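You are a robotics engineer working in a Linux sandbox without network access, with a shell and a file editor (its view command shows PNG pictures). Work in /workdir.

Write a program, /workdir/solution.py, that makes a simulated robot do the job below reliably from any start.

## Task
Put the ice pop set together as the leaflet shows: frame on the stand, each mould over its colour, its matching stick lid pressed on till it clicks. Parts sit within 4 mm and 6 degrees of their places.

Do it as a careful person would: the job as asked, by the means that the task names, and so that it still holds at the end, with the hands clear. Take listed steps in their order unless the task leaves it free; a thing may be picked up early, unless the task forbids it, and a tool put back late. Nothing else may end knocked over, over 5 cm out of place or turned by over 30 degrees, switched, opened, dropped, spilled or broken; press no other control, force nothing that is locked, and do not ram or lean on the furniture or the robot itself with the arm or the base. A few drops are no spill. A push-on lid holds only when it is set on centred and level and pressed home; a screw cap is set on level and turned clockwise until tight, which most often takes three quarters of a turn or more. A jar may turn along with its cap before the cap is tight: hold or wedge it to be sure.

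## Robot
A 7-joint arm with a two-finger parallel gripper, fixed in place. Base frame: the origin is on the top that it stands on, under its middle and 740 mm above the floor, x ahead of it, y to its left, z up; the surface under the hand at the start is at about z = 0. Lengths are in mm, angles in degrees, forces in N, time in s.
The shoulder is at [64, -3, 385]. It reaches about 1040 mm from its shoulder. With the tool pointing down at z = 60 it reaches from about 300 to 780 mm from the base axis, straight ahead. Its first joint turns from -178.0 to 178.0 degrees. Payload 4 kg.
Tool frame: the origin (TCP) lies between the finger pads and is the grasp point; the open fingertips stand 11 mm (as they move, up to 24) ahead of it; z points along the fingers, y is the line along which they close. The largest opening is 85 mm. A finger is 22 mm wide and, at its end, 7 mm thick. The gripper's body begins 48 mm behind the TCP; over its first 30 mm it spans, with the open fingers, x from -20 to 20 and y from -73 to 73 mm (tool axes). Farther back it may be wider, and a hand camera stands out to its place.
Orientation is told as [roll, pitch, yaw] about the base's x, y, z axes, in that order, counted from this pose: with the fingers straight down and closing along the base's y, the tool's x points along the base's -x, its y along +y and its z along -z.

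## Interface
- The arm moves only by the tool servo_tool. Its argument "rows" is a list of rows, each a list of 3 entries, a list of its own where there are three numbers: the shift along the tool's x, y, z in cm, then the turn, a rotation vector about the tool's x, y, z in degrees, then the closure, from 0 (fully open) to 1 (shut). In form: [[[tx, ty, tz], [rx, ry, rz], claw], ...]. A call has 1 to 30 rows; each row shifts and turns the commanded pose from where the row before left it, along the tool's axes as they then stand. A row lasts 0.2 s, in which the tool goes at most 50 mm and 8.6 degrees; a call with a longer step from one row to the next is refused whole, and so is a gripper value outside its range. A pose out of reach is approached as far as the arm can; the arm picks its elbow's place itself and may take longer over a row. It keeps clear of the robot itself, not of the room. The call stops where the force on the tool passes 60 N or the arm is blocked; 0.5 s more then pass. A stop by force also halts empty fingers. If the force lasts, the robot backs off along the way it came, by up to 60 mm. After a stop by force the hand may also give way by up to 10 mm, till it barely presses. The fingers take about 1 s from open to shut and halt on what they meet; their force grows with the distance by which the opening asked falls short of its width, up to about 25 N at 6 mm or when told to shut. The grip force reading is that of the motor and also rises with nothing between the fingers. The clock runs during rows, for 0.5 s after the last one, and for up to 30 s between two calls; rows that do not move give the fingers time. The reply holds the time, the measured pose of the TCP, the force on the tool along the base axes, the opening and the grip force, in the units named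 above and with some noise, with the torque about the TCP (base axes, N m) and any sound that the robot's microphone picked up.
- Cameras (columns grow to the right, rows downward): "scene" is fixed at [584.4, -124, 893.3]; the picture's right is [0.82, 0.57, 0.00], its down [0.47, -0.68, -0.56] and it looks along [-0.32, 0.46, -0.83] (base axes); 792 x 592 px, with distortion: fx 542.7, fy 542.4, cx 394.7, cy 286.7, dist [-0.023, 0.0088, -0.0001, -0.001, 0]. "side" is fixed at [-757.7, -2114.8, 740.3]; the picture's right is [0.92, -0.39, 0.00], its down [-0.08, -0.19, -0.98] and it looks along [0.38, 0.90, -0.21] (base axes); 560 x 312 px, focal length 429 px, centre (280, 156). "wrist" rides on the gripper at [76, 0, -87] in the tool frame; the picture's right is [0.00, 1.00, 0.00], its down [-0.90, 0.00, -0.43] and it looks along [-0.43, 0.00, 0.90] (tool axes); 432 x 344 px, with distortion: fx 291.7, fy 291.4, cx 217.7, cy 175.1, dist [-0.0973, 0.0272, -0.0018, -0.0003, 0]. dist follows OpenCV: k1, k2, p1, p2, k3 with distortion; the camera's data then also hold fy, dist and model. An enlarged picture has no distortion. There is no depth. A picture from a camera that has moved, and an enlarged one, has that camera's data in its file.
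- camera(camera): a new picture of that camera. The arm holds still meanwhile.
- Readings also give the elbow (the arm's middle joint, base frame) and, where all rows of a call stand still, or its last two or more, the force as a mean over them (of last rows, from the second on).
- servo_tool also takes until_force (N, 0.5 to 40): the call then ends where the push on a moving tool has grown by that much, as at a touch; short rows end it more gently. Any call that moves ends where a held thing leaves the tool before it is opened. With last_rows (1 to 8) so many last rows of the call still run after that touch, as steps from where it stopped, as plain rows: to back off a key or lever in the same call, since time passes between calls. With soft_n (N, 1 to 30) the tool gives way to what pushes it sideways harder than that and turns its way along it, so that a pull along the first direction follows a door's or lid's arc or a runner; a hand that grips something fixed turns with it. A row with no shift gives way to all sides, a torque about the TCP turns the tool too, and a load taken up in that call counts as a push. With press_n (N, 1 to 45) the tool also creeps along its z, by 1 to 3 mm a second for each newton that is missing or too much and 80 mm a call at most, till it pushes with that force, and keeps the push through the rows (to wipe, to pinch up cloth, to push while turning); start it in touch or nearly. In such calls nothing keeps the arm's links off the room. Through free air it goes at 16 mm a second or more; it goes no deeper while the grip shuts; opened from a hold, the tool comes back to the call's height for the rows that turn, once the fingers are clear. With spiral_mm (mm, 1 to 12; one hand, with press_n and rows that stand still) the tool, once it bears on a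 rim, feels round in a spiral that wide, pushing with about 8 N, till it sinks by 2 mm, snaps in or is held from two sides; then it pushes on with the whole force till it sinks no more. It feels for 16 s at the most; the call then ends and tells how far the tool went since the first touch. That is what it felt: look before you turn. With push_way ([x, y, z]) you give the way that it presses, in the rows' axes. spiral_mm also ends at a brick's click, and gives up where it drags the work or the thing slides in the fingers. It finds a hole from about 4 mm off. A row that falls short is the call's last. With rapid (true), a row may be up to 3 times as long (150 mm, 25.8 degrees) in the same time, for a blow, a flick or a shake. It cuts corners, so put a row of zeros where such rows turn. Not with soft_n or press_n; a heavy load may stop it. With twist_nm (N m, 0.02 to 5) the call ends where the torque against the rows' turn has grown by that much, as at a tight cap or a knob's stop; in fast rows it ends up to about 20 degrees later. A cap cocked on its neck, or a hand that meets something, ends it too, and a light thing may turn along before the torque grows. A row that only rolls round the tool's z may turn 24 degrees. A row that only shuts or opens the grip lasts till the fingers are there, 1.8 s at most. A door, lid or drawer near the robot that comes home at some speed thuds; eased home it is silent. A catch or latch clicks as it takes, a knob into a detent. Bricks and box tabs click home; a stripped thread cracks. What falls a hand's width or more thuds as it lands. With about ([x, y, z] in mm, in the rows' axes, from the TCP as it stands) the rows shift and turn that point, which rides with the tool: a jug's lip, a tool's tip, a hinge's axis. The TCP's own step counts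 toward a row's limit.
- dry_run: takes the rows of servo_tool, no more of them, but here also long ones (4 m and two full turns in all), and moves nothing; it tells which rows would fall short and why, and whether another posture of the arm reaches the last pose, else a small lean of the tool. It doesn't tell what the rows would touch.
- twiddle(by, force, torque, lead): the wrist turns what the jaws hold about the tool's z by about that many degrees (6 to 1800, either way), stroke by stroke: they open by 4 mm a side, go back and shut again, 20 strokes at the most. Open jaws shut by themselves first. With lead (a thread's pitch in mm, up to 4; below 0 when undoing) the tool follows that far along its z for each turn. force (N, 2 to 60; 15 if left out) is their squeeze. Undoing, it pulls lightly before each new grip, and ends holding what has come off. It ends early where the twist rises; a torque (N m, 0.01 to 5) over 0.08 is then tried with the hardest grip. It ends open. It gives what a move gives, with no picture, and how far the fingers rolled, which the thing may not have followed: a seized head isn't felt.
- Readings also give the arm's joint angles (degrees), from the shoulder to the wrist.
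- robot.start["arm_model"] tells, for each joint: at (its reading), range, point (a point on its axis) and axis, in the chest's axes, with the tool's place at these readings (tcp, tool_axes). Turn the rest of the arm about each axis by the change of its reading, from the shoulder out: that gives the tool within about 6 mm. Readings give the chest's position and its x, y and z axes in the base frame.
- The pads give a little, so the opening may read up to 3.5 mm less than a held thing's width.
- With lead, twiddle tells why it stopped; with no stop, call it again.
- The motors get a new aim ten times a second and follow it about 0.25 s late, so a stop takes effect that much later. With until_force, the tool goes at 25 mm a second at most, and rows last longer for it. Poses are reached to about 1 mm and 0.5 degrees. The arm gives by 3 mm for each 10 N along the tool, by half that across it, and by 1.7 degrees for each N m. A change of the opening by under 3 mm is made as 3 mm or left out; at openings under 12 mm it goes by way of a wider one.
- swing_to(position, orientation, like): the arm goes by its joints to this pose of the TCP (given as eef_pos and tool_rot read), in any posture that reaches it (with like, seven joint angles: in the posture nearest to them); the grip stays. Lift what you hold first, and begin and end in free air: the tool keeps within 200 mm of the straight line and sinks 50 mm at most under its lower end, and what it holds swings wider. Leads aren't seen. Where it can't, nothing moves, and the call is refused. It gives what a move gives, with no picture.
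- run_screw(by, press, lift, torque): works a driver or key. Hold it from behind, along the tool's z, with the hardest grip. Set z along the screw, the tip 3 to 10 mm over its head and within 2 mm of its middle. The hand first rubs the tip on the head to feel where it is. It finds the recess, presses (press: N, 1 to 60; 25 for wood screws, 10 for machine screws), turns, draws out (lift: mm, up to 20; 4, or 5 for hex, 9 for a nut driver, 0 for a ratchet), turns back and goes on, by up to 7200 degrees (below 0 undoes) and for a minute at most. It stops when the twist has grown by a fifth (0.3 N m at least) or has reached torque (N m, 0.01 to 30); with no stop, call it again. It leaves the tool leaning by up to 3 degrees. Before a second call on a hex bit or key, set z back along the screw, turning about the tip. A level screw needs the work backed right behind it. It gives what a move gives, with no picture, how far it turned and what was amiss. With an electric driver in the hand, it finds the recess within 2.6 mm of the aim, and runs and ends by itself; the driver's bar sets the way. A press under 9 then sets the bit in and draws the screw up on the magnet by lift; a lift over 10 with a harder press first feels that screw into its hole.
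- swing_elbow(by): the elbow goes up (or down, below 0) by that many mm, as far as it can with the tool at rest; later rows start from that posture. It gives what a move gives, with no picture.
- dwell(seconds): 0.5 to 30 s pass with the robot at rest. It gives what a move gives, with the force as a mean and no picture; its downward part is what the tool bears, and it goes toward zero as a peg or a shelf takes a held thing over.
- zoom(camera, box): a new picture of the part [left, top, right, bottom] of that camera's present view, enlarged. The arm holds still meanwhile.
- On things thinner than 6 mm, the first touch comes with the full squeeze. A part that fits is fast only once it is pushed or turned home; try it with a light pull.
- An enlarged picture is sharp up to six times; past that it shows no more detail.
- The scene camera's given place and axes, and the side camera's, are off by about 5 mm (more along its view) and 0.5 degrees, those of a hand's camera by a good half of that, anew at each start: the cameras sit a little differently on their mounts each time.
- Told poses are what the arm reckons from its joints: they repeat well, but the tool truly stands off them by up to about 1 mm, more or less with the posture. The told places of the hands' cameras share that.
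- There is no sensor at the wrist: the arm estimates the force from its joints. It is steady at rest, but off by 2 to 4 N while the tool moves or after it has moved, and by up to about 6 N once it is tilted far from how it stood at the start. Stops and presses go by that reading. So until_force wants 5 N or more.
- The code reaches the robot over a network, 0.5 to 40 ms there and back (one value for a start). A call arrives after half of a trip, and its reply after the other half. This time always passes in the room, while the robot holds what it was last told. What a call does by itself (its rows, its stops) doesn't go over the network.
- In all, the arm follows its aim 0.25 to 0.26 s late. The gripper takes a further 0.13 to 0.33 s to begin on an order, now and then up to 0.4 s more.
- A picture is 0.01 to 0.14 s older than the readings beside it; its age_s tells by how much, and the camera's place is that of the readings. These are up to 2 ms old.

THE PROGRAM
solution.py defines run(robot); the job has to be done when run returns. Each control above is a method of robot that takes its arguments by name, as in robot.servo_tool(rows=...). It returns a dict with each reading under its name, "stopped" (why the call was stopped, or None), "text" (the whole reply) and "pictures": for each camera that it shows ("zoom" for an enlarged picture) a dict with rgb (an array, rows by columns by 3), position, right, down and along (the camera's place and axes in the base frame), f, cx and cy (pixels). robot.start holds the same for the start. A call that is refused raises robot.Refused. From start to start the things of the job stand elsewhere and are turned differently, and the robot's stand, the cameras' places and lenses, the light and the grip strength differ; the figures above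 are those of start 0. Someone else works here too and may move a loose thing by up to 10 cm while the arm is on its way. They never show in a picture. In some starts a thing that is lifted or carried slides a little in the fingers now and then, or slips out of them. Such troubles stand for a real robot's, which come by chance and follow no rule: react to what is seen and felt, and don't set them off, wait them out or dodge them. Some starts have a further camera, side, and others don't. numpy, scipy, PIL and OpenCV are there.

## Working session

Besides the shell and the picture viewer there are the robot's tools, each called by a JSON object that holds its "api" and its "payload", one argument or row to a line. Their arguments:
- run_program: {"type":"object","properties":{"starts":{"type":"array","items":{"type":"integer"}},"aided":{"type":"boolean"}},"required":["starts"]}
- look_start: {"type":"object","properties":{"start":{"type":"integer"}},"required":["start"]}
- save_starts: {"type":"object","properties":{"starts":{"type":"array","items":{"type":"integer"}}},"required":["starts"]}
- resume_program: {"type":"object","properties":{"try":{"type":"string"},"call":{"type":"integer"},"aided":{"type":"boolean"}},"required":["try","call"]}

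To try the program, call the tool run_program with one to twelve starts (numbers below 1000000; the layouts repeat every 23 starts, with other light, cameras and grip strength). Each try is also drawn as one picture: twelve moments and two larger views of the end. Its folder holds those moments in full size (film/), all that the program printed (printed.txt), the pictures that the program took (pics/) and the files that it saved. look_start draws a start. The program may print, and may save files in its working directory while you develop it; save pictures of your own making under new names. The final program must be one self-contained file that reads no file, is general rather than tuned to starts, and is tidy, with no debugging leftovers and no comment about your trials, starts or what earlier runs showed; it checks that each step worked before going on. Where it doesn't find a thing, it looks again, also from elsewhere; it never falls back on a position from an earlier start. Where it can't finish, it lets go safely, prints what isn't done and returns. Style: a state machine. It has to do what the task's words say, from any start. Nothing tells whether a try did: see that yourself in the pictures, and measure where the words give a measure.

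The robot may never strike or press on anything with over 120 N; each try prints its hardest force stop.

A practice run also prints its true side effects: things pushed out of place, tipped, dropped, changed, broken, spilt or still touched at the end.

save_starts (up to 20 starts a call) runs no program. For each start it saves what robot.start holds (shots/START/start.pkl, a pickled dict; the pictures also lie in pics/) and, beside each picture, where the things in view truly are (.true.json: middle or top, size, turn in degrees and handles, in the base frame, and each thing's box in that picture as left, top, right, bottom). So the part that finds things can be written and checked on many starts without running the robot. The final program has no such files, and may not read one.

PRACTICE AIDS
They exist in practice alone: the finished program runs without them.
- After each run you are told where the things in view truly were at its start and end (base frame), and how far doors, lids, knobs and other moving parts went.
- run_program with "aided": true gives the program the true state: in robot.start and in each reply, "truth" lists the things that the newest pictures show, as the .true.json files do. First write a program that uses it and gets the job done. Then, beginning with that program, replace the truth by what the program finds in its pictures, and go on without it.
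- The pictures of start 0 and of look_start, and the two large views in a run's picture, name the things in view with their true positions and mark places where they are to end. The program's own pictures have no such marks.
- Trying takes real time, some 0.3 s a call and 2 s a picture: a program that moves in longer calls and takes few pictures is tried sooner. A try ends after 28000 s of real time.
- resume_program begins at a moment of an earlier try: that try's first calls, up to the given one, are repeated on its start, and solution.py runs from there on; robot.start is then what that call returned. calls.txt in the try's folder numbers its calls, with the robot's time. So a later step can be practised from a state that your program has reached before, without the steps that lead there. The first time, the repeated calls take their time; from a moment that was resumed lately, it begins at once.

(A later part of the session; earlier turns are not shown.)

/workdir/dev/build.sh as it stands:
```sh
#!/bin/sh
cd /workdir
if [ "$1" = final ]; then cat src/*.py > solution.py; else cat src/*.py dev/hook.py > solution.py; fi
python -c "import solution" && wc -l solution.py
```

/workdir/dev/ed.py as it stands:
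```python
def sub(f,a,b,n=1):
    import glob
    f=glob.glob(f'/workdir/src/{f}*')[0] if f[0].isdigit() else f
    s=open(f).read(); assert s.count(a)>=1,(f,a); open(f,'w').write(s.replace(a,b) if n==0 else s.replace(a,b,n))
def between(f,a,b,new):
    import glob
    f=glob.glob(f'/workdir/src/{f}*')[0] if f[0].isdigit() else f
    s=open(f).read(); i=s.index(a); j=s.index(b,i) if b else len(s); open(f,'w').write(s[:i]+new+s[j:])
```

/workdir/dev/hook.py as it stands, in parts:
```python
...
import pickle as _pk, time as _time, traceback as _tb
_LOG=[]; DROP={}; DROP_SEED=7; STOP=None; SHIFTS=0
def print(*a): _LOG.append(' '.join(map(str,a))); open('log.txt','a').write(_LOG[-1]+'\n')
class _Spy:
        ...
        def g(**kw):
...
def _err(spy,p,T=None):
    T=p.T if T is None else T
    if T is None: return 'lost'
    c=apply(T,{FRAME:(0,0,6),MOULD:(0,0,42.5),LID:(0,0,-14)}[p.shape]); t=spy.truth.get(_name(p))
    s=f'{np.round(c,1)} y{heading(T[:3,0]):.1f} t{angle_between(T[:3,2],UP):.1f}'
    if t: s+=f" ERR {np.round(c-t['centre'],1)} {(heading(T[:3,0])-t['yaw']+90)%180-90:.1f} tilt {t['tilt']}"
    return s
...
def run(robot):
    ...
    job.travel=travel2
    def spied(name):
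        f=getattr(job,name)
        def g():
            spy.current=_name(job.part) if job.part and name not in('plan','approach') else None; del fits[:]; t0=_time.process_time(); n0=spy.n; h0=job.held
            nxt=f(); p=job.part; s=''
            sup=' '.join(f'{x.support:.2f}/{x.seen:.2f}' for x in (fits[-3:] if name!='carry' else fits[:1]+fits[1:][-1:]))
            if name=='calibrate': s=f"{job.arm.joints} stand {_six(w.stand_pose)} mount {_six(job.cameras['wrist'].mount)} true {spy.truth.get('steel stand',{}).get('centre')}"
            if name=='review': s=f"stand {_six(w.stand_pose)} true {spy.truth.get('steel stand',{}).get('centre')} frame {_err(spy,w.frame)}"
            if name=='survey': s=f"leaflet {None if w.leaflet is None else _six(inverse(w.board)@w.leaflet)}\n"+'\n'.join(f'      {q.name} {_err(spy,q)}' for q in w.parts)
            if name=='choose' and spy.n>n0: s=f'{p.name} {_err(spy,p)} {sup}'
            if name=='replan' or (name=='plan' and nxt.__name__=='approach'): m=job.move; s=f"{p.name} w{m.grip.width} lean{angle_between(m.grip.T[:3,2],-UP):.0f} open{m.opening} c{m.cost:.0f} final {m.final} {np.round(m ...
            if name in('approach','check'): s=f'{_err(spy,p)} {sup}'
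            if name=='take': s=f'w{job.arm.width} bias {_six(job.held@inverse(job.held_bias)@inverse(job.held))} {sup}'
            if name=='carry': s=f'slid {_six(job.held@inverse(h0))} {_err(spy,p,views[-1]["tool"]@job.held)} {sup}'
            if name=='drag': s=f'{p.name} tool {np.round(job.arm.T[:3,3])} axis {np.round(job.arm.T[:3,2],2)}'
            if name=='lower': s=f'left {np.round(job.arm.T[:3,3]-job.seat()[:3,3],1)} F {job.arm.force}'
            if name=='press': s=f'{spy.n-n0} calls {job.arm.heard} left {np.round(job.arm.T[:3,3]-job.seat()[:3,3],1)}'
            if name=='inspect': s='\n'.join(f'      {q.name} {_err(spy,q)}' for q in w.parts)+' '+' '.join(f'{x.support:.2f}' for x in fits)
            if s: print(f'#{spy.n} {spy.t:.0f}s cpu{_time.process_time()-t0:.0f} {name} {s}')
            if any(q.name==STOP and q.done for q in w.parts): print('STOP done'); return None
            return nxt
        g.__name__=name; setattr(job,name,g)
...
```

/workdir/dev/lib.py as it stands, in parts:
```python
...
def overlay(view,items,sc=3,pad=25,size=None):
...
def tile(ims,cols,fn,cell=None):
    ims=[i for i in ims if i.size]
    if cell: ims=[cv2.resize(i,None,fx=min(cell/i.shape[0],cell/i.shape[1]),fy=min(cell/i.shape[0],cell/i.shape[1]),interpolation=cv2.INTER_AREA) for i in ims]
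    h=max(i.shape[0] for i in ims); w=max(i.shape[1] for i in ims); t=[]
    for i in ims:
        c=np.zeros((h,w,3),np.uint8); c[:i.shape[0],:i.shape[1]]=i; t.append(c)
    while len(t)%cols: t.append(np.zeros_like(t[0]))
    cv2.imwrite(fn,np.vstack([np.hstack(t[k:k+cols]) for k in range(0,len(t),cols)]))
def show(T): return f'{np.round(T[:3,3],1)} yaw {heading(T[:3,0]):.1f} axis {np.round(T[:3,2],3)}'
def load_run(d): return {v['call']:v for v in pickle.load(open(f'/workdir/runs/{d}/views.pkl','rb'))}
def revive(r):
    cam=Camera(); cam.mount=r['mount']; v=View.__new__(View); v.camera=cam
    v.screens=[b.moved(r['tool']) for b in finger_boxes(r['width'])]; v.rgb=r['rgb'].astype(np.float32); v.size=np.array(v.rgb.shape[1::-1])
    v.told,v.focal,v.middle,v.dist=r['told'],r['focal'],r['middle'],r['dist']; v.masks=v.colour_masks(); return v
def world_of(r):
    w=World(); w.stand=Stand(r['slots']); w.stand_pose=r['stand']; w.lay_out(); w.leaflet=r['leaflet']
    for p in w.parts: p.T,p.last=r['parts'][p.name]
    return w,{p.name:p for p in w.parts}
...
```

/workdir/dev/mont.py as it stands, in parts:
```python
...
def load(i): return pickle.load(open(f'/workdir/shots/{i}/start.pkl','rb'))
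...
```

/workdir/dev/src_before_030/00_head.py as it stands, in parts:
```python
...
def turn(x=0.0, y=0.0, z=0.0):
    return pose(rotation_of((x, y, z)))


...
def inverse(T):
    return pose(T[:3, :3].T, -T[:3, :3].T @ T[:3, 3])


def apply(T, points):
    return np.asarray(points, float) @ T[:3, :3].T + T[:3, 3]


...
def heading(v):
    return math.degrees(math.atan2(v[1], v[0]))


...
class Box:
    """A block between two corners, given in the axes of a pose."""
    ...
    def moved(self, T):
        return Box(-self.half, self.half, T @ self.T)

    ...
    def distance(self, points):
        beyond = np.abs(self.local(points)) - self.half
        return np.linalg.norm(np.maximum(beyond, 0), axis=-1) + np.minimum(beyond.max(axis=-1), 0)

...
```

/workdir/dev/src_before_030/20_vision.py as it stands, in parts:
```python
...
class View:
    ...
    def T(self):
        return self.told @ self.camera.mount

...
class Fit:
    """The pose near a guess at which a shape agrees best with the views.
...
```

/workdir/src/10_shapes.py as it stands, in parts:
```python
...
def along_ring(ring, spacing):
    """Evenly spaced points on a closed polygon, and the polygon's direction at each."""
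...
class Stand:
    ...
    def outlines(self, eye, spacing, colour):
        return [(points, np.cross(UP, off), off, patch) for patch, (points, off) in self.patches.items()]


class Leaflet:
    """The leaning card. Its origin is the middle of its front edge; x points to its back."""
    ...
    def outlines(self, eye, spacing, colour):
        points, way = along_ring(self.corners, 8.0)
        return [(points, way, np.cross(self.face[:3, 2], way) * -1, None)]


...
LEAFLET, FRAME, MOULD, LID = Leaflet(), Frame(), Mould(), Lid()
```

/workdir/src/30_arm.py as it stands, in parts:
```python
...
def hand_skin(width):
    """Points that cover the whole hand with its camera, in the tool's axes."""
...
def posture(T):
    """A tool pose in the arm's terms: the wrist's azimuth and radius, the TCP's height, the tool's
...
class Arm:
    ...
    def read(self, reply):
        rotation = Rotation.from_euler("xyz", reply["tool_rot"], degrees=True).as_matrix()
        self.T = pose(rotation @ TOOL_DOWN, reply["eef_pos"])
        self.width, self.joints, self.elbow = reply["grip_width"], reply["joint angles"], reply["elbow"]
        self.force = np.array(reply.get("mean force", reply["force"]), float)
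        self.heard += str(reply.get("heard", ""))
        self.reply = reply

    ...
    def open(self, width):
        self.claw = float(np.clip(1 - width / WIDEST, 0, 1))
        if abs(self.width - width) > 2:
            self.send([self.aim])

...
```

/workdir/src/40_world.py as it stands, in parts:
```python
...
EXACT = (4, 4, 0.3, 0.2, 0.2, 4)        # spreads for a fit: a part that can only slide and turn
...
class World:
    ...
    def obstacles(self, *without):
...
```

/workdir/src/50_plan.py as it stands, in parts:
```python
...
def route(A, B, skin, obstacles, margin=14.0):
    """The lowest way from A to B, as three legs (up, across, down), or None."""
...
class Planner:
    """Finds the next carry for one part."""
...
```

```bash
cd /workdir; python - <<'E'
import pickle,numpy as np
for v in pickle.load(open('runs/030_start18/views.pkl','rb')):
    t=v['truth'].get('leaflet')
    if t: print(v['call'],t['centre'],t['yaw'],np.round(v['tool'][:3,3]),end=' | ')
print(v['leaflet'].round(2))
E
ls runs/030_start18/film; cat runs/030_start18/calls.txt | sed -n '330,340p' | tr '\n' ';'
```

```text
3 [604.0, 304.0, 133.0] -88.0 [526. 499. 322.] | 6 [606.0, 305.0, 133.0] -88.0 [558. 520. 187.] | 9 [606.0, 305.0, 133.0] -88.0 [541. 557. 187.] | 12 [606.0, 305.0, 133.0] -88.0 [527. 488. 160.] | 24 [606.0, 305.0, 133.0] -88.0 [550. 526. 321.] | 27 [606.0, 305.0, 133.0] -88.0 [536. 576. 186.] | 30 [606.0, 305.0, 133.0] -88.0 [538. 577. 188.] | 33 [606.0, 305.0, 133.0] -88.0 [518. 611. 187.] | 38 [606.0, 305.0, 133.0] -88.0 [589. 630.  73.] | 42 [606.0, 305.0, 133.0] -88.0 [588. 629.  26.] | 46 [606.0, 305.0, 133.0] -88.0 [384. 372.  96.] | 51 [606.0, 305.0, 133.0] -88.0 [385. 372.  91.] | 57 [606.0, 305.0, 133.0] -88.0 [396. 354.  84.] | 61 [606.0, 305.0, 133.0] -88.0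 [395. 354.  39.] | 65 [606.0, 305.0, 133.0] -88.0 [362. 390. 154.] | 70 [606.0, 305.0, 133.0] -88.0 [361. 390. 148.] | 76 [606.0, 305.0, 133.0] -88.0 [377. 391. 144.] | 80 [606.0, 305.0, 133.0] -88.0 [378. 392.  99.] | 85 [606.0, 305.0, 133.0] -88.0 [187. 337. 163.] | 90 [606.0, 305.0, 133.0] -88.0 [189. 337. 158.] | [[ 1.0000e+00 -4.0000e-02 -0.0000e+00  5.0932e+02]
 [ 4.0000e-02  1.0000e+00 -0.0000e+00  2.9896e+02]
 [ 0.0000e+00  0.0000e+00  1.0000e+00  3.0000e-02]
 [ 0.0000e+00  0.0000e+00  0.0000e+00  1.0000e+00]]
00_0s.png
01_24s.png
02_60s.png
03_82s.png
04_108s.png
05_136s.png
06_173s.png
07_215s.png
08_274s.png
09_347s.png
10_454s.png
11_538s.png
330 406.0 s dry_run;331 410.1 s servo_tool;332 410.1 s camera;333 428.8 s servo_tool;334 428.9 s dry_run;335 430.6 s servo_tool;336 431.5 s servo_tool;337 432.8 s servo_tool;338 434.1 s servo_tool;339 438.2 s servo_tool;340 439.4 s servo_tool;
```

View /workdir/runs/030_start18/film.png

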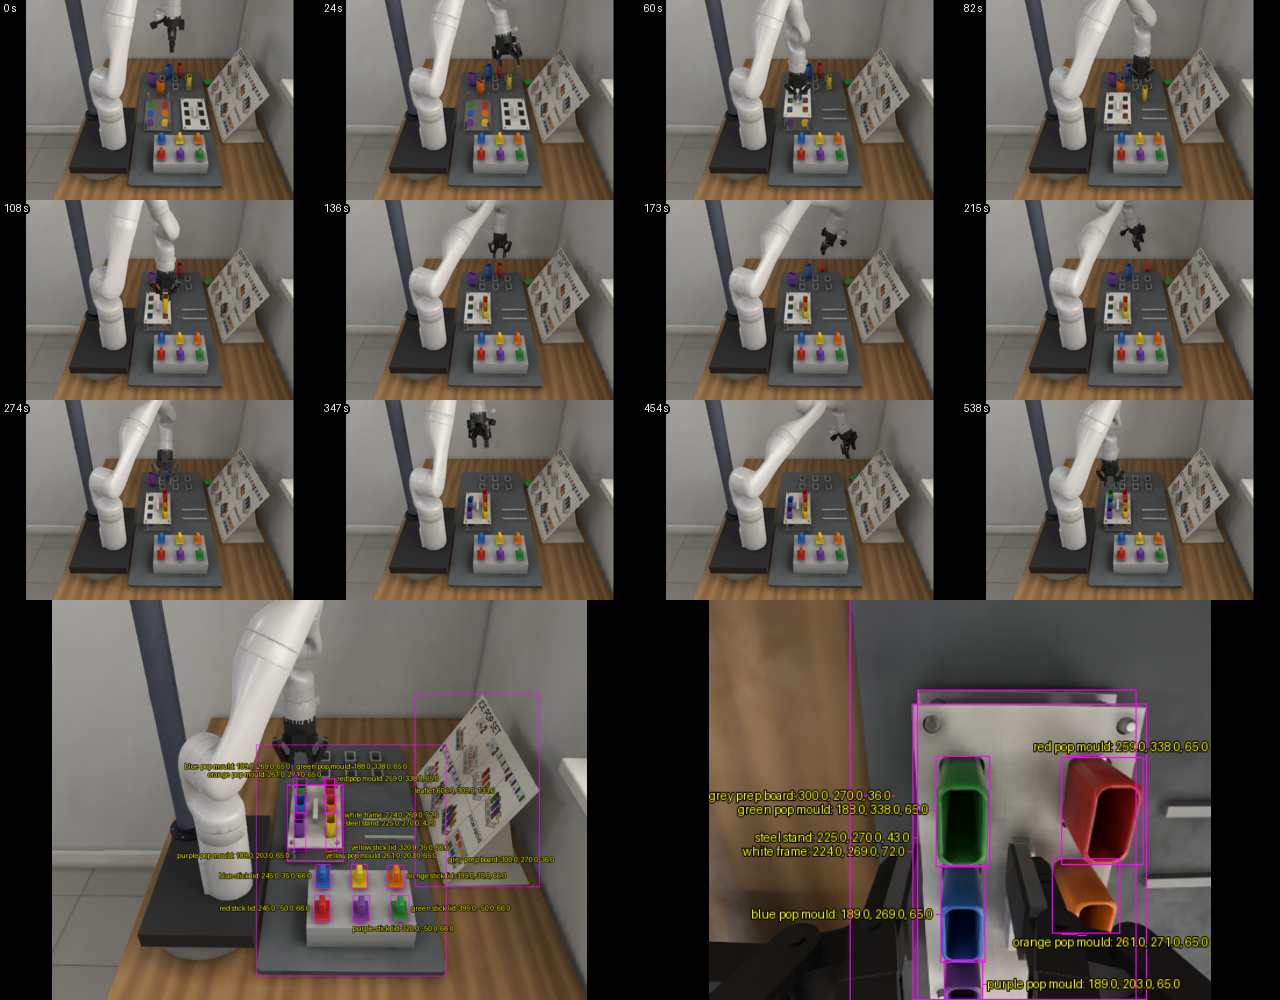

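```bash
cd /workdir; python - <<'E'
exec(open('/workdir/dev/lib.py').read())
np.set_printoptions(suppress=True,precision=1)
R=load_run('030_start18'); w,P=world_of(R[6]); L=w.leaflet; print(show(L))
bs=[b.moved(L) for b in LEAFLET.boxes]; sk=hand_skin(85)
def near(T):
    d=np.array([b.distance(apply(T,sk)) for b in bs]); i,j=np.unravel_index(d.argmin(),d.shape); return f'{d.min():.1f} box {i} hand {sk[j]} leaf {apply(inverse(L)@T,sk[j])}'
for a,b in((3,6),(6,9),(9,12),(24,27),(27,30)):
    A,B=R[a]['tool'],R[b]['tool']; print(a,b,posture(B),near(B))
    legs=route(A,B,sk,w.obstacles()+[Box((-2000,-2000,0),(2000,2000,118))]); ps=sum(legs,[]); print('    ',[len(l) for l in legs],min((near(T) for T in ps),key=lambda s:float(s.split()[0])))
E
```

```text
[509.3 299.    0. ] yaw 2.1 axis [-0. -0.  1.]
3 6 [ 46.4 613.9 187.3  -0.3 -20.2  19.9] 16.6 box 0 hand [11.  49.5 10.5] leaf [107.7 209.4 186.8]
     [6] 16.6 box 0 hand [11.  49.5 10.5] leaf [107.7 209.4 186.8]
6 9 [ 56.  669.5 187.1 -16.5 -11.5  90.1] 72.3 box 0 hand [-11.  -42.5  10.5] leaf [ 29.4 215.5 171.8]
     [12] 18.7 box 0 hand [ 7.5 56.5  4. ] leaf [111.  210.7 195. ]
9 12 [ 46.3 475.1 160.5   0.  -40.2 -19.9] 33.2 box 0 hand [11.  49.5 10.5] leaf [ 60.5 153.4 148.1]
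     [18] 30.9 box 0 hand [-11.   49.5  10.5] leaf [ 85.  208.1 179.2]
24 27 [ 50.5 642.  186.2  -0.3 -19.8  19.8] 48.1 box 0 hand [-19.   74.5 -29.5] leaf [ 91.6 222.7 216.6]
     [4] 48.1 box 0 hand [-19.   74.5 -29.5] leaf [ 91.6 222.7 216.6]
27 30 [ 50.4 642.4 187.6  -0.1 -20.2 -99.8] 71.2 box 0 hand [100. -14. -80.] leaf [ 93.4 187.2 261.5]
     [16] 45.3 box 0 hand [-7.5 56.5  4. ] leaf [ 78.5 237.2 181.7]
```

```bash
cd /workdir; python - <<'E'
exec(open('/workdir/dev/lib.py').read())
R=load_run('030_start18'); ims=[]
for c in(3,6,12):
    v=revive(R[c]); ims.append(overlay(v,[(LEAFLET,R[c]['leaflet'])],1,None)); print(R[c]['truth']['leaflet'])
tile(ims,3,'dev/g.png')
E
python - <<'E'
import pickle,numpy as np
last=None
for v in pickle.load(open('/workdir/runs/029_start18/views.pkl','rb')):
    t=v['truth'].get('leaflet')
    if t and t['centre']!=last: last=t['centre']; print(v['call'],t['centre'],t['yaw'],np.round(v['tool'][:3,3]))
E
```

```text
{'name': 'leaflet', 'centre': [604.0, 304.0, 133.0], 'size': [420.0, 193.0, 265.0], 'yaw': -88.0, 'tilt': 0, 'foot_top_z': [0.0, 265.0]}
{'name': 'leaflet', 'centre': [606.0, 305.0, 133.0], 'size': [420.0, 193.0, 265.0], 'yaw': -88.0, 'tilt': 0, 'foot_top_z': [0.0, 265.0]}
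{'name': 'leaflet', 'centre': [606.0, 305.0, 133.0], 'size': [420.0, 193.0, 265.0], 'yaw': -88.0, 'tilt': 0, 'foot_top_z': [0.0, 265.0]}
4 [604.0, 304.0, 133.0] -88.0 [226. 271. 183.]
```

View /workdir/dev/g.png

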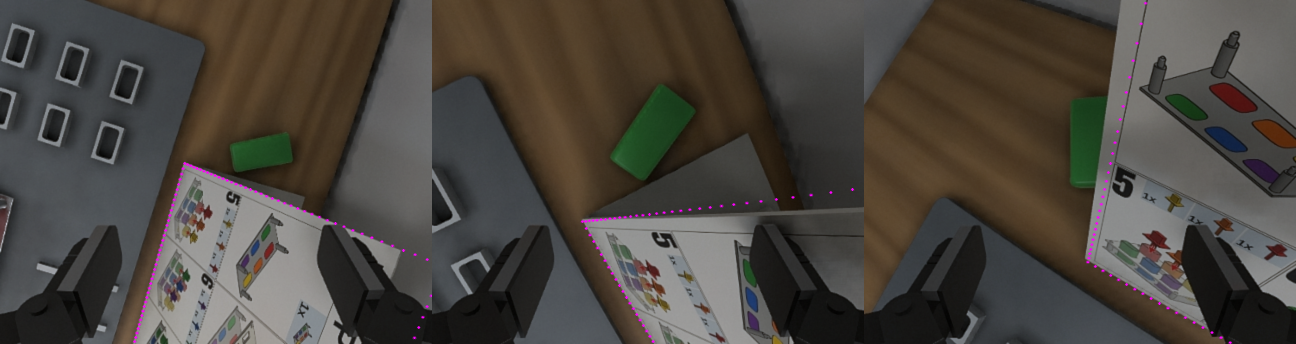

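```bash
cd /workdir; grep -n -A16 "^def find_leaflet" src/20_vision.py; python - <<'E'
exec(open('/workdir/dev/lib.py').read())
R=load_run('030_start18'); R0=load_run('029_start18'); ims=[]
vs=[revive(R[c]) for c in(3,6,12)]+[revive(r) for r in list(R0.values())[4:12]]
for depth in (110,120,126,132,138,144,150,165,185):
    Leaflet.corners=np.array([[0,210,0],[0,-210,0],[depth,-210,265],[depth,210,265]],float); Leaflet.face=turn(y=-heading((depth,265)))
    f=Fit(LEAFLET,R[3]['leaflet'],vs[3:]+vs[:1],None,EXACT,6,None,[]); print(depth,f'{f.support:.2f} {f.points:.0f}',show(f.T))
E
```

```text
289:def find_leaflet(views, around):
290-    """The leaflet's pose, sought along the edge of the board."""
291-    fits = [Fit(LEAFLET, around @ shift(y=y), views, None, (10, 12, 0.1, 0.1, 0.1, 2), 14) for y in range(-140, 141, 14)]
292-    return max(fits, key=lambda fit: fit.points)
293-
294-
295-class Stain:
296-    """Where a view shows a colour that none of the known convex pieces accounts for."""
297-
298-    def __init__(self, view, colour, known):
299-        self.view = view
300-        self.open = 1 - view.paint(known + [box.corners() for box in view.screens], 2)
301-        self.mask = view.masks[colour].astype(np.uint8) * self.open
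302-        self.blobs = view.blobs(self.mask)[:5]
303-
304-    def compare(self, shape, poses):
305-        """For each pose: how well its silhouette overlaps the stain, and the step in pixels onto it."""
110 0.73 305 [5.089e+02 3.033e+02 3.000e-01] yaw 2.1 axis [0.001 0.002 1.   ]
120 0.77 319 [5.089e+02 3.027e+02 3.000e-01] yaw 2.1 axis [0.001 0.003 1.   ]
126 0.79 330 [5.090e+02 3.023e+02 3.000e-01] yaw 2.1 axis [0.002 0.003 1.   ]
132 0.83 345 [5.09e+02 3.02e+02 3.00e-01] yaw 2.1 axis [0.002 0.004 1.   ]
138 0.86 358 [5.090e+02 3.017e+02 3.000e-01] yaw 2.1 axis [0.002 0.004 1.   ]
144 0.89 371 [5.090e+02 3.012e+02 4.000e-01] yaw 2.0 axis [0.001 0.004 1.   ]
150 0.90 376 [5.089e+02 3.010e+02 4.000e-01] yaw 2.0 axis [-0.002  0.003  1.   ]
165 0.85 355 [5.090e+02 3.007e+02 4.000e-01] yaw 2.2 axis [-0.002 -0.003  1.   ]
185 0.79 327 [5.091e+02 2.998e+02 4.000e-01] yaw 2.2 axis [-0.001 -0.005  1.   ]
```

```bash
cd /workdir; python - <<'E'
exec(open('/workdir/dev/lib.py').read())
for d in ('029_start12','029_start15','028_start4008','029_start19','028_start4011'):
    R0=load_run(d); rs=list(R0.values()); vs=[revive(r) for r in rs[4:12]]; L=rs[20]['leaflet']; out=[]
    for depth,h in ((135,265),(142,265),(146,265),(150,265),(154,265),(160,265),(185,265),(148,257),(152,272)):
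        Leaflet.corners=np.array([[0,210,0],[0,-210,0],[depth,-210,h],[depth,210,h]],float); Leaflet.face=turn(y=-heading((depth,h)))
        f=Fit(LEAFLET,L,vs,None,EXACT,6,None,[]); out.append(f'{depth}/{h}:{f.support:.2f}/{f.points:.0f}')
    print(d,' '.join(out))
Leaflet.corners=np.array([[0,210,0],[0,-210,0],[149,-210,265],[149,210,265]],float); Leaflet.face=turn(y=-heading((149,265)))
R=load_run('030_start18'); R0=load_run('029_start18'); L=Fit(LEAFLET,R[3]['leaflet'],[revive(r) for r in list(R0.values())[4:12]],None,EXACT,6,None,[]).T
tile([overlay(revive(r),[(LEAFLET,L)],1,None) for r in (R[3],R0[313],R0[319])],3,'dev/g.png')
E
```

```text
029_start12 135/265:0.76/218 142/265:0.78/224 146/265:0.78/224 150/265:0.76/218 154/265:0.75/215 160/265:0.74/211 185/265:0.67/192 148/257:0.75/215 152/272:0.77/221
029_start15 135/265:0.78/244 142/265:0.84/263 146/265:0.87/270 150/265:0.87/272 154/265:0.85/265 160/265:0.82/254 185/265:0.73/229 148/257:0.86/269 152/272:0.87/272
028_start4008 135/265:0.71/220 142/265:0.76/233 146/265:0.77/236 150/265:0.77/236 154/265:0.74/227 160/265:0.70/216 185/265:0.64/195 148/257:0.75/233 152/272:0.77/235
029_start19 135/265:0.74/237 142/265:0.76/243 146/265:0.76/243 150/265:0.74/236 154/265:0.71/227 160/265:0.67/216 185/265:0.61/194 148/257:0.72/230 152/272:0.75/240
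028_start4011 135/265:0.74/148 142/265:0.74/149 146/265:0.73/146 150/265:0.72/145 154/265:0.71/142 160/265:0.70/141 185/265:0.69/135 148/257:0.72/143 152/272:0.73/146
```

View /workdir/dev/g.png

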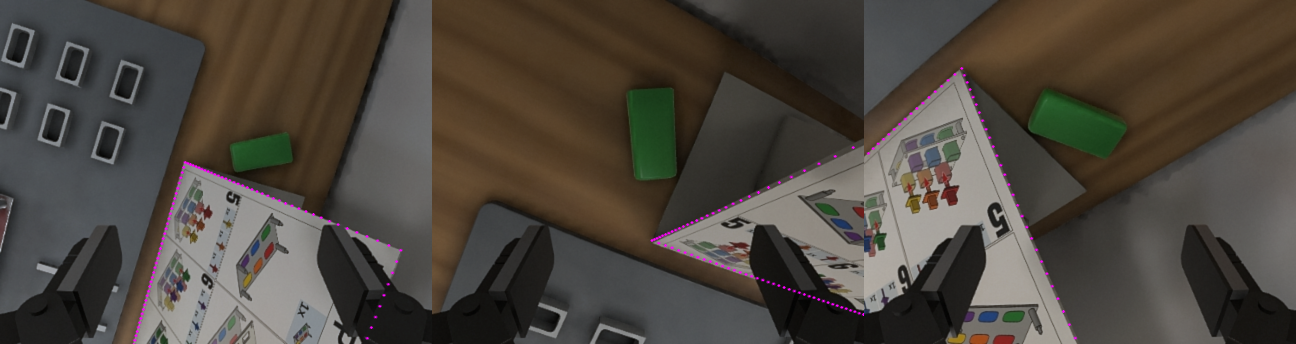

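```bash
cd /workdir; python - <<'E'
exec(open('dev/ed.py').read())
between('10','    corners = np.array([[0, 210, 0]','\n    def outlines(self, eye, spacing, colour):\n        points, way = along_ring(self.corners','''    corners = np.array([[0, 210, 0], [0, -210, 0], [144, -210, 265], [144, 210, 265]], float)
    face = turn(y=-heading((144, 265)))
    boxes = [Box((0, -212, -12), (304, 212, 3), face), Box((0, -212, 0), (195, 212, 4)),
             Box((90, -212, 0), (195, 212, 165))]
''')
E
sed -n '551,555p' runs/029_start19/calls.txt; python dev/resume.py 029_start19 554 purple_lid
```

```text
551 669.7 s camera
552 669.7 s dry_run
553 672.6 s servo_tool
554 672.6 s camera
555 677.4 s servo_tool
```

{"api": "resume_program", "payload": {
  "try": "029_start19",
  "call": 553,
  "aided": true
}}

```text
start 19: the program ran to its end; ended at 758 s after 72 calls; force stops 0; side effects: none; picture: runs/031_start19/film.png
truly, at the start (base frame, mm): white frame middle [455.0, 220.0, 34.0], turned -90.0 degrees; red pop mould middle [513.0, 496.0, 57.0], turned 47.0 degrees; orange pop mould middle [197.0, 520.0, 57.0], turned 131.0 degrees; yellow pop mould middle [337.0, 687.0, 11.0], turned 179.0 degrees; green pop mould middle [339.0, 494.0, 57.0], turned -75.0 degrees; blue pop mould middle [497.0, 616.0, 57.0], turned 118.0 degrees; purple pop mould middle [246.0, 592.0, 57.0], turned -57.0 degrees; red stick lid middle [295.0, -100.0, 66.0], turned -90.0 degrees; orange stick lid middle [445.0, -15.0, 66.0], turned -90.0 degrees; yellow stick lid middle [370.0, -15.0, 66.0], turned -90.0 degrees; green stick lid middle [445.0, -100.0, 66.0], turned -90.0 degrees; blue stick lid middle [295.0, -15.0, 66.0], turned -90.0 degrees; purple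 stick lid middle [370.0, -100.0, 66.0], turned -90.0 degrees; leaflet middle [659.0, 246.0, 133.0], turned -92.0 degrees; grey prep board middle [350.0, 220.0, 36.0], turned -90.0 degrees; steel stand middle [275.0, 220.0, 43.0], turned -90.0 degrees
truly, at the end (base frame, mm): white frame middle [276.0, 220.0, 72.0], turned -90.0 degrees; red pop mould middle [313.0, 287.0, 65.0], turned 90.0 degrees; orange pop mould middle [311.0, 222.0, 65.0], turned 90.0 degrees; yellow pop mould middle [312.0, 153.0, 65.0], turned 90.0 degrees; green pop mould middle [240.0, 289.0, 65.0], turned -90.0 degrees; blue pop mould middle [240.0, 220.0, 65.0], turned -90.0 degrees; purple pop mould middle [239.0, 152.0, 65.0], turned -89.0 degrees; red stick lid middle [313.0, 287.0, 94.0], turned 89.0 degrees; orange stick lid middle [311.0, 222.0, 94.0], turned 90.0 degrees; yellow stick lid middle [312.0, 153.0, 94.0], turned 89.0 degrees; green stick lid middle [445.0, -100.0, 66.0], turned -90.0 degrees; blue stick lid middle [295.0, -15.0, 66.0], turned -90.0 degrees; purple stick lid middle [239.0, 152.0, 94.0], turned 90.0 degrees; steel stand middle [275.0, 220.0, 43.0], turned -90.0 degrees; grey prep board middle [350.0, 220.0, 36.0], turned -90.0 degrees; leaflet middle [659.0, 246.0, 133.0], turned -92.0 degrees
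Not done: blue lid, green lid
```

```bash
cd /workdir; sed -i 's/SHIFTS=0/SHIFTS=3/; s/DROP_SEED=7/DROP_SEED=1/' dev/hook.py; dev/build.sh; grep -n "^_LOG" dev/hook.py
```

```text
1960 solution.py
5:_LOG=[]; DROP={}; DROP_SEED=1; STOP=None; SHIFTS=3
```

{"api": "run_program", "payload": {
  "starts": [3,8,6],
  "aided": true
}}

```text
start 3: the program ran to its end; ended at 509 s after 461 calls; force stops 0; side effects: none; picture: runs/032_start3/film.png
truly, at the start (base frame, mm): white frame middle [455.0, 220.0, 34.0], turned -90.0 degrees; red pop mould middle [370.0, 455.0, 57.0], turned -90.0 degrees; orange pop mould middle [196.0, 472.0, 57.0], turned -137.0 degrees; yellow pop mould middle [526.0, 459.0, 57.0], turned 162.0 degrees; green pop mould middle [438.0, 601.0, 57.0], turned -74.0 degrees; blue pop mould middle [336.0, 617.0, 57.0], turned 61.0 degrees; purple pop mould middle [261.0, 617.0, 57.0], turned -142.0 degrees; red stick lid middle [295.0, -100.0, 66.0], turned -90.0 degrees; orange stick lid middle [445.0, -15.0, 66.0], turned -90.0 degrees; yellow stick lid middle [370.0, -15.0, 66.0], turned -90.0 degrees; green stick lid middle [445.0, -100.0, 66.0], turned -90.0 degrees; blue stick lid middle [295.0, -15.0, 66.0], turned -90.0 degrees; purple stick lid middle [370.0, -100.0, 66.0], turned -90.0 degrees; steel stand middle [275.0, 220.0, 43.0], turned -90.0 degrees
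truly, at the end (base frame, mm): white frame middle [276.0, 221.0, 72.0], turned -90.0 degrees; red pop mould middle [312.0, 290.0, 65.0], turned -90.0 degrees; orange pop mould middle [313.0, 222.0, 65.0], turned -90.0 degrees; yellow pop mould middle [313.0, 152.0, 65.0], turned -90.0 degrees; green pop mould middle [240.0, 290.0, 65.0], turned -90.0 degrees; blue pop mould middle [240.0, 222.0, 65.0], turned 90.0 degrees; purple pop mould middle [241.0, 153.0, 65.0], turned -90.0 degrees; red stick lid middle [312.0, 290.0, 94.0], turned 91.0 degrees; orange stick lid middle [313.0, 222.0, 94.0], turned 90.0 degrees; yellow stick lid middle [313.0, 152.0, 94.0], turned 90.0 degrees; green stick lid middle [240.0, 290.0, 94.0], turned 90.0 degrees; blue stick lid middle [240.0, 222.0, 94.0], turned -90.0 degrees; purple stick lid middle [241.0, 153.0, 94.0], turned 90.0 degrees; steel stand middle [275.0, 220.0, 43.0], turned -90.0 degrees; grey prep board middle [350.0, 220.0, 36.0], turned -90.0 degrees; leaflet middle [663.0, 222.0, 133.0], turned -89.0 degrees
The ice pop set is put together.

start 8: the program ran to its end; ended at 632 s after 521 calls; force stops 0; side effects: none; picture: runs/032_start8/film.png
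truly, at the start (base frame, mm): white frame middle [455.0, 220.0, 34.0], turned -90.0 degrees; red pop mould middle [400.0, 691.0, 11.0], turned 7.0 degrees; orange pop mould middle [207.0, 474.0, 57.0], turned -93.0 degrees; yellow pop mould middle [472.0, 571.0, 57.0], turned -71.0 degrees; green pop mould middle [517.0, 503.0, 57.0], turned 38.0 degrees; blue pop mould middle [326.0, 691.0, 21.0], turned 98.0 degrees; purple pop mould middle [261.0, 394.0, 57.0], turned 110.0 degrees; red stick lid middle [295.0, -100.0, 66.0], turned -90.0 degrees; orange stick lid middle [445.0, -15.0, 66.0], turned -90.0 degrees; yellow stick lid middle [370.0, -15.0, 66.0], turned -90.0 degrees; green stick lid middle [445.0, -100.0, 66.0], turned -90.0 degrees; blue stick lid middle [295.0, -15.0, 66.0], turned -90.0 degrees; purple stick lid middle [370.0, -100.0, 66.0], turned -90.0 degrees; steel stand middle [275.0, 220.0, 43.0], turned -90.0 degrees
truly, at the end (base frame, mm): white frame middle [275.0, 220.0, 72.0], turned -90.0 degrees; red pop mould middle [312.0, 289.0, 65.0], turned -90.0 degrees; orange pop mould middle [312.0, 221.0, 65.0], turned -90.0 degrees; yellow pop mould middle [312.0, 152.0, 65.0], turned -90.0 degrees; green pop mould middle [238.0, 287.0, 65.0], turned 89.0 degrees; blue pop mould middle [240.0, 221.0, 65.0], turned -90.0 degrees; purple pop mould middle [240.0, 153.0, 65.0], turned 90.0 degrees; red stick lid middle [312.0, 289.0, 94.0], turned 90.0 degrees; orange stick lid middle [312.0, 221.0, 94.0], turned 90.0 degrees; yellow stick lid middle [312.0, 152.0, 94.0], turned 90.0 degrees; green stick lid middle [238.0, 287.0, 94.0], turned 89.0 degrees; blue stick lid middle [240.0, 221.0, 94.0], turned -90.0 degrees; purple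 stick lid middle [240.0, 153.0, 94.0], turned 90.0 degrees; steel stand middle [275.0, 220.0, 43.0], turned -90.0 degrees; grey prep board middle [350.0, 220.0, 36.0], turned -90.0 degrees; leaflet middle [657.0, 113.0, 133.0], turned -90.0 degrees
The ice pop set is put together.

start 6: the program ran to its end; ended at 472 s after 426 calls; force stops 0; side effects: none; picture: runs/032_start6/film.png
truly, at the start (base frame, mm): white frame middle [619.0, 46.0, 34.0], turned -135.0 degrees; red pop mould middle [725.0, 272.0, 57.0], turned -135.0 degrees; orange pop mould middle [603.0, 393.0, 57.0], turned 62.0 degrees; yellow pop mould middle [635.0, 269.0, 57.0], turned 35.0 degrees; green pop mould middle [788.0, 433.0, 57.0], turned 29.0 degrees; blue pop mould middle [964.0, 189.0, 11.0], turned 58.0 degrees; purple pop mould middle [672.0, 325.0, 57.0], turned -135.0 degrees; red stick lid middle [279.0, -67.0, 66.0], turned -135.0 degrees; orange stick lid middle [445.0, -113.0, 66.0], turned -135.0 degrees; yellow stick lid middle [392.0, -60.0, 66.0], turned -135.0 degrees; green stick lid middle [385.0, -173.0, 66.0], turned -135.0 degrees; blue stick lid middle [339.0, -7.0, 66.0], turned -135.0 degrees; purple stick lid middle [332.0, -120.0, 66.0], turned -135.0 degrees; leaflet middle [713.0, -146.0, 133.0], turned -133.0 degrees; grey prep board middle [544.0, 120.0, 36.0], turned -135.0 degrees; steel stand middle [491.0, 173.0, 43.0], turned -135.0 degrees
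truly, at the end (base frame, mm): white frame middle [492.0, 173.0, 72.0], turned -135.0 degrees; red pop mould middle [567.0, 196.0, 65.0], turned -135.0 degrees; orange pop mould middle [519.0, 148.0, 65.0], turned 45.0 degrees; yellow pop mould middle [471.0, 100.0, 65.0], turned 45.0 degrees; green pop mould middle [515.0, 245.0, 65.0], turned 45.0 degrees; blue pop mould middle [469.0, 199.0, 65.0], turned -135.0 degrees; purple pop mould middle [419.0, 150.0, 65.0], turned -135.0 degrees; red stick lid middle [567.0, 196.0, 94.0], turned -135.0 degrees; orange stick lid middle [519.0, 148.0, 94.0], turned -135.0 degrees; yellow stick lid middle [471.0, 100.0, 94.0], turned -135.0 degrees; green stick lid middle [515.0, 245.0, 94.0], turned -135.0 degrees; blue stick lid middle [469.0, 199.0, 94.0], turned -135.0 degrees; purple stick lid middle [419.0, 150.0, 94.0], turned -135.0 degrees; steel stand middle [492.0, 173.0, 43.0], turned -135.0 degrees; grey prep board middle [545.0, 120.0, 36.0], turned -135.0 degrees
The ice pop set is put together.
```

```bash
cd /workdir; python - <<'E'
exec(open('dev/ed.py').read())
sub('dev/hook.py',"_LOG=[]; DROP={}; DROP_SEED=1; STOP=None; SHIFTS=3",'_LOG=[]; DROP={"lid":0.3,"mould":0.25,"frame":0.2}; DROP_SEED=11; STOP=None; SHIFTS=0; FORCE_DRAG=0.6')
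sub('dev/hook.py',"    def spied(name):","""    onm=Planner.next_move; forced=set()
    def nm(s):
        p=s.part
        if p.T[2,2]<.9 and p.name not in forced:
            forced.add(p.name)
            if rng.random()<FORCE_DRAG: print(f'      #{spy.n} ! FORCED drag {p.name} {_err(spy,p)}'); return None
        return onm(s)
    Planner.next_move=nm
    def spied(name):""")
E
dev/build.sh
```

```text
1968 solution.py
```

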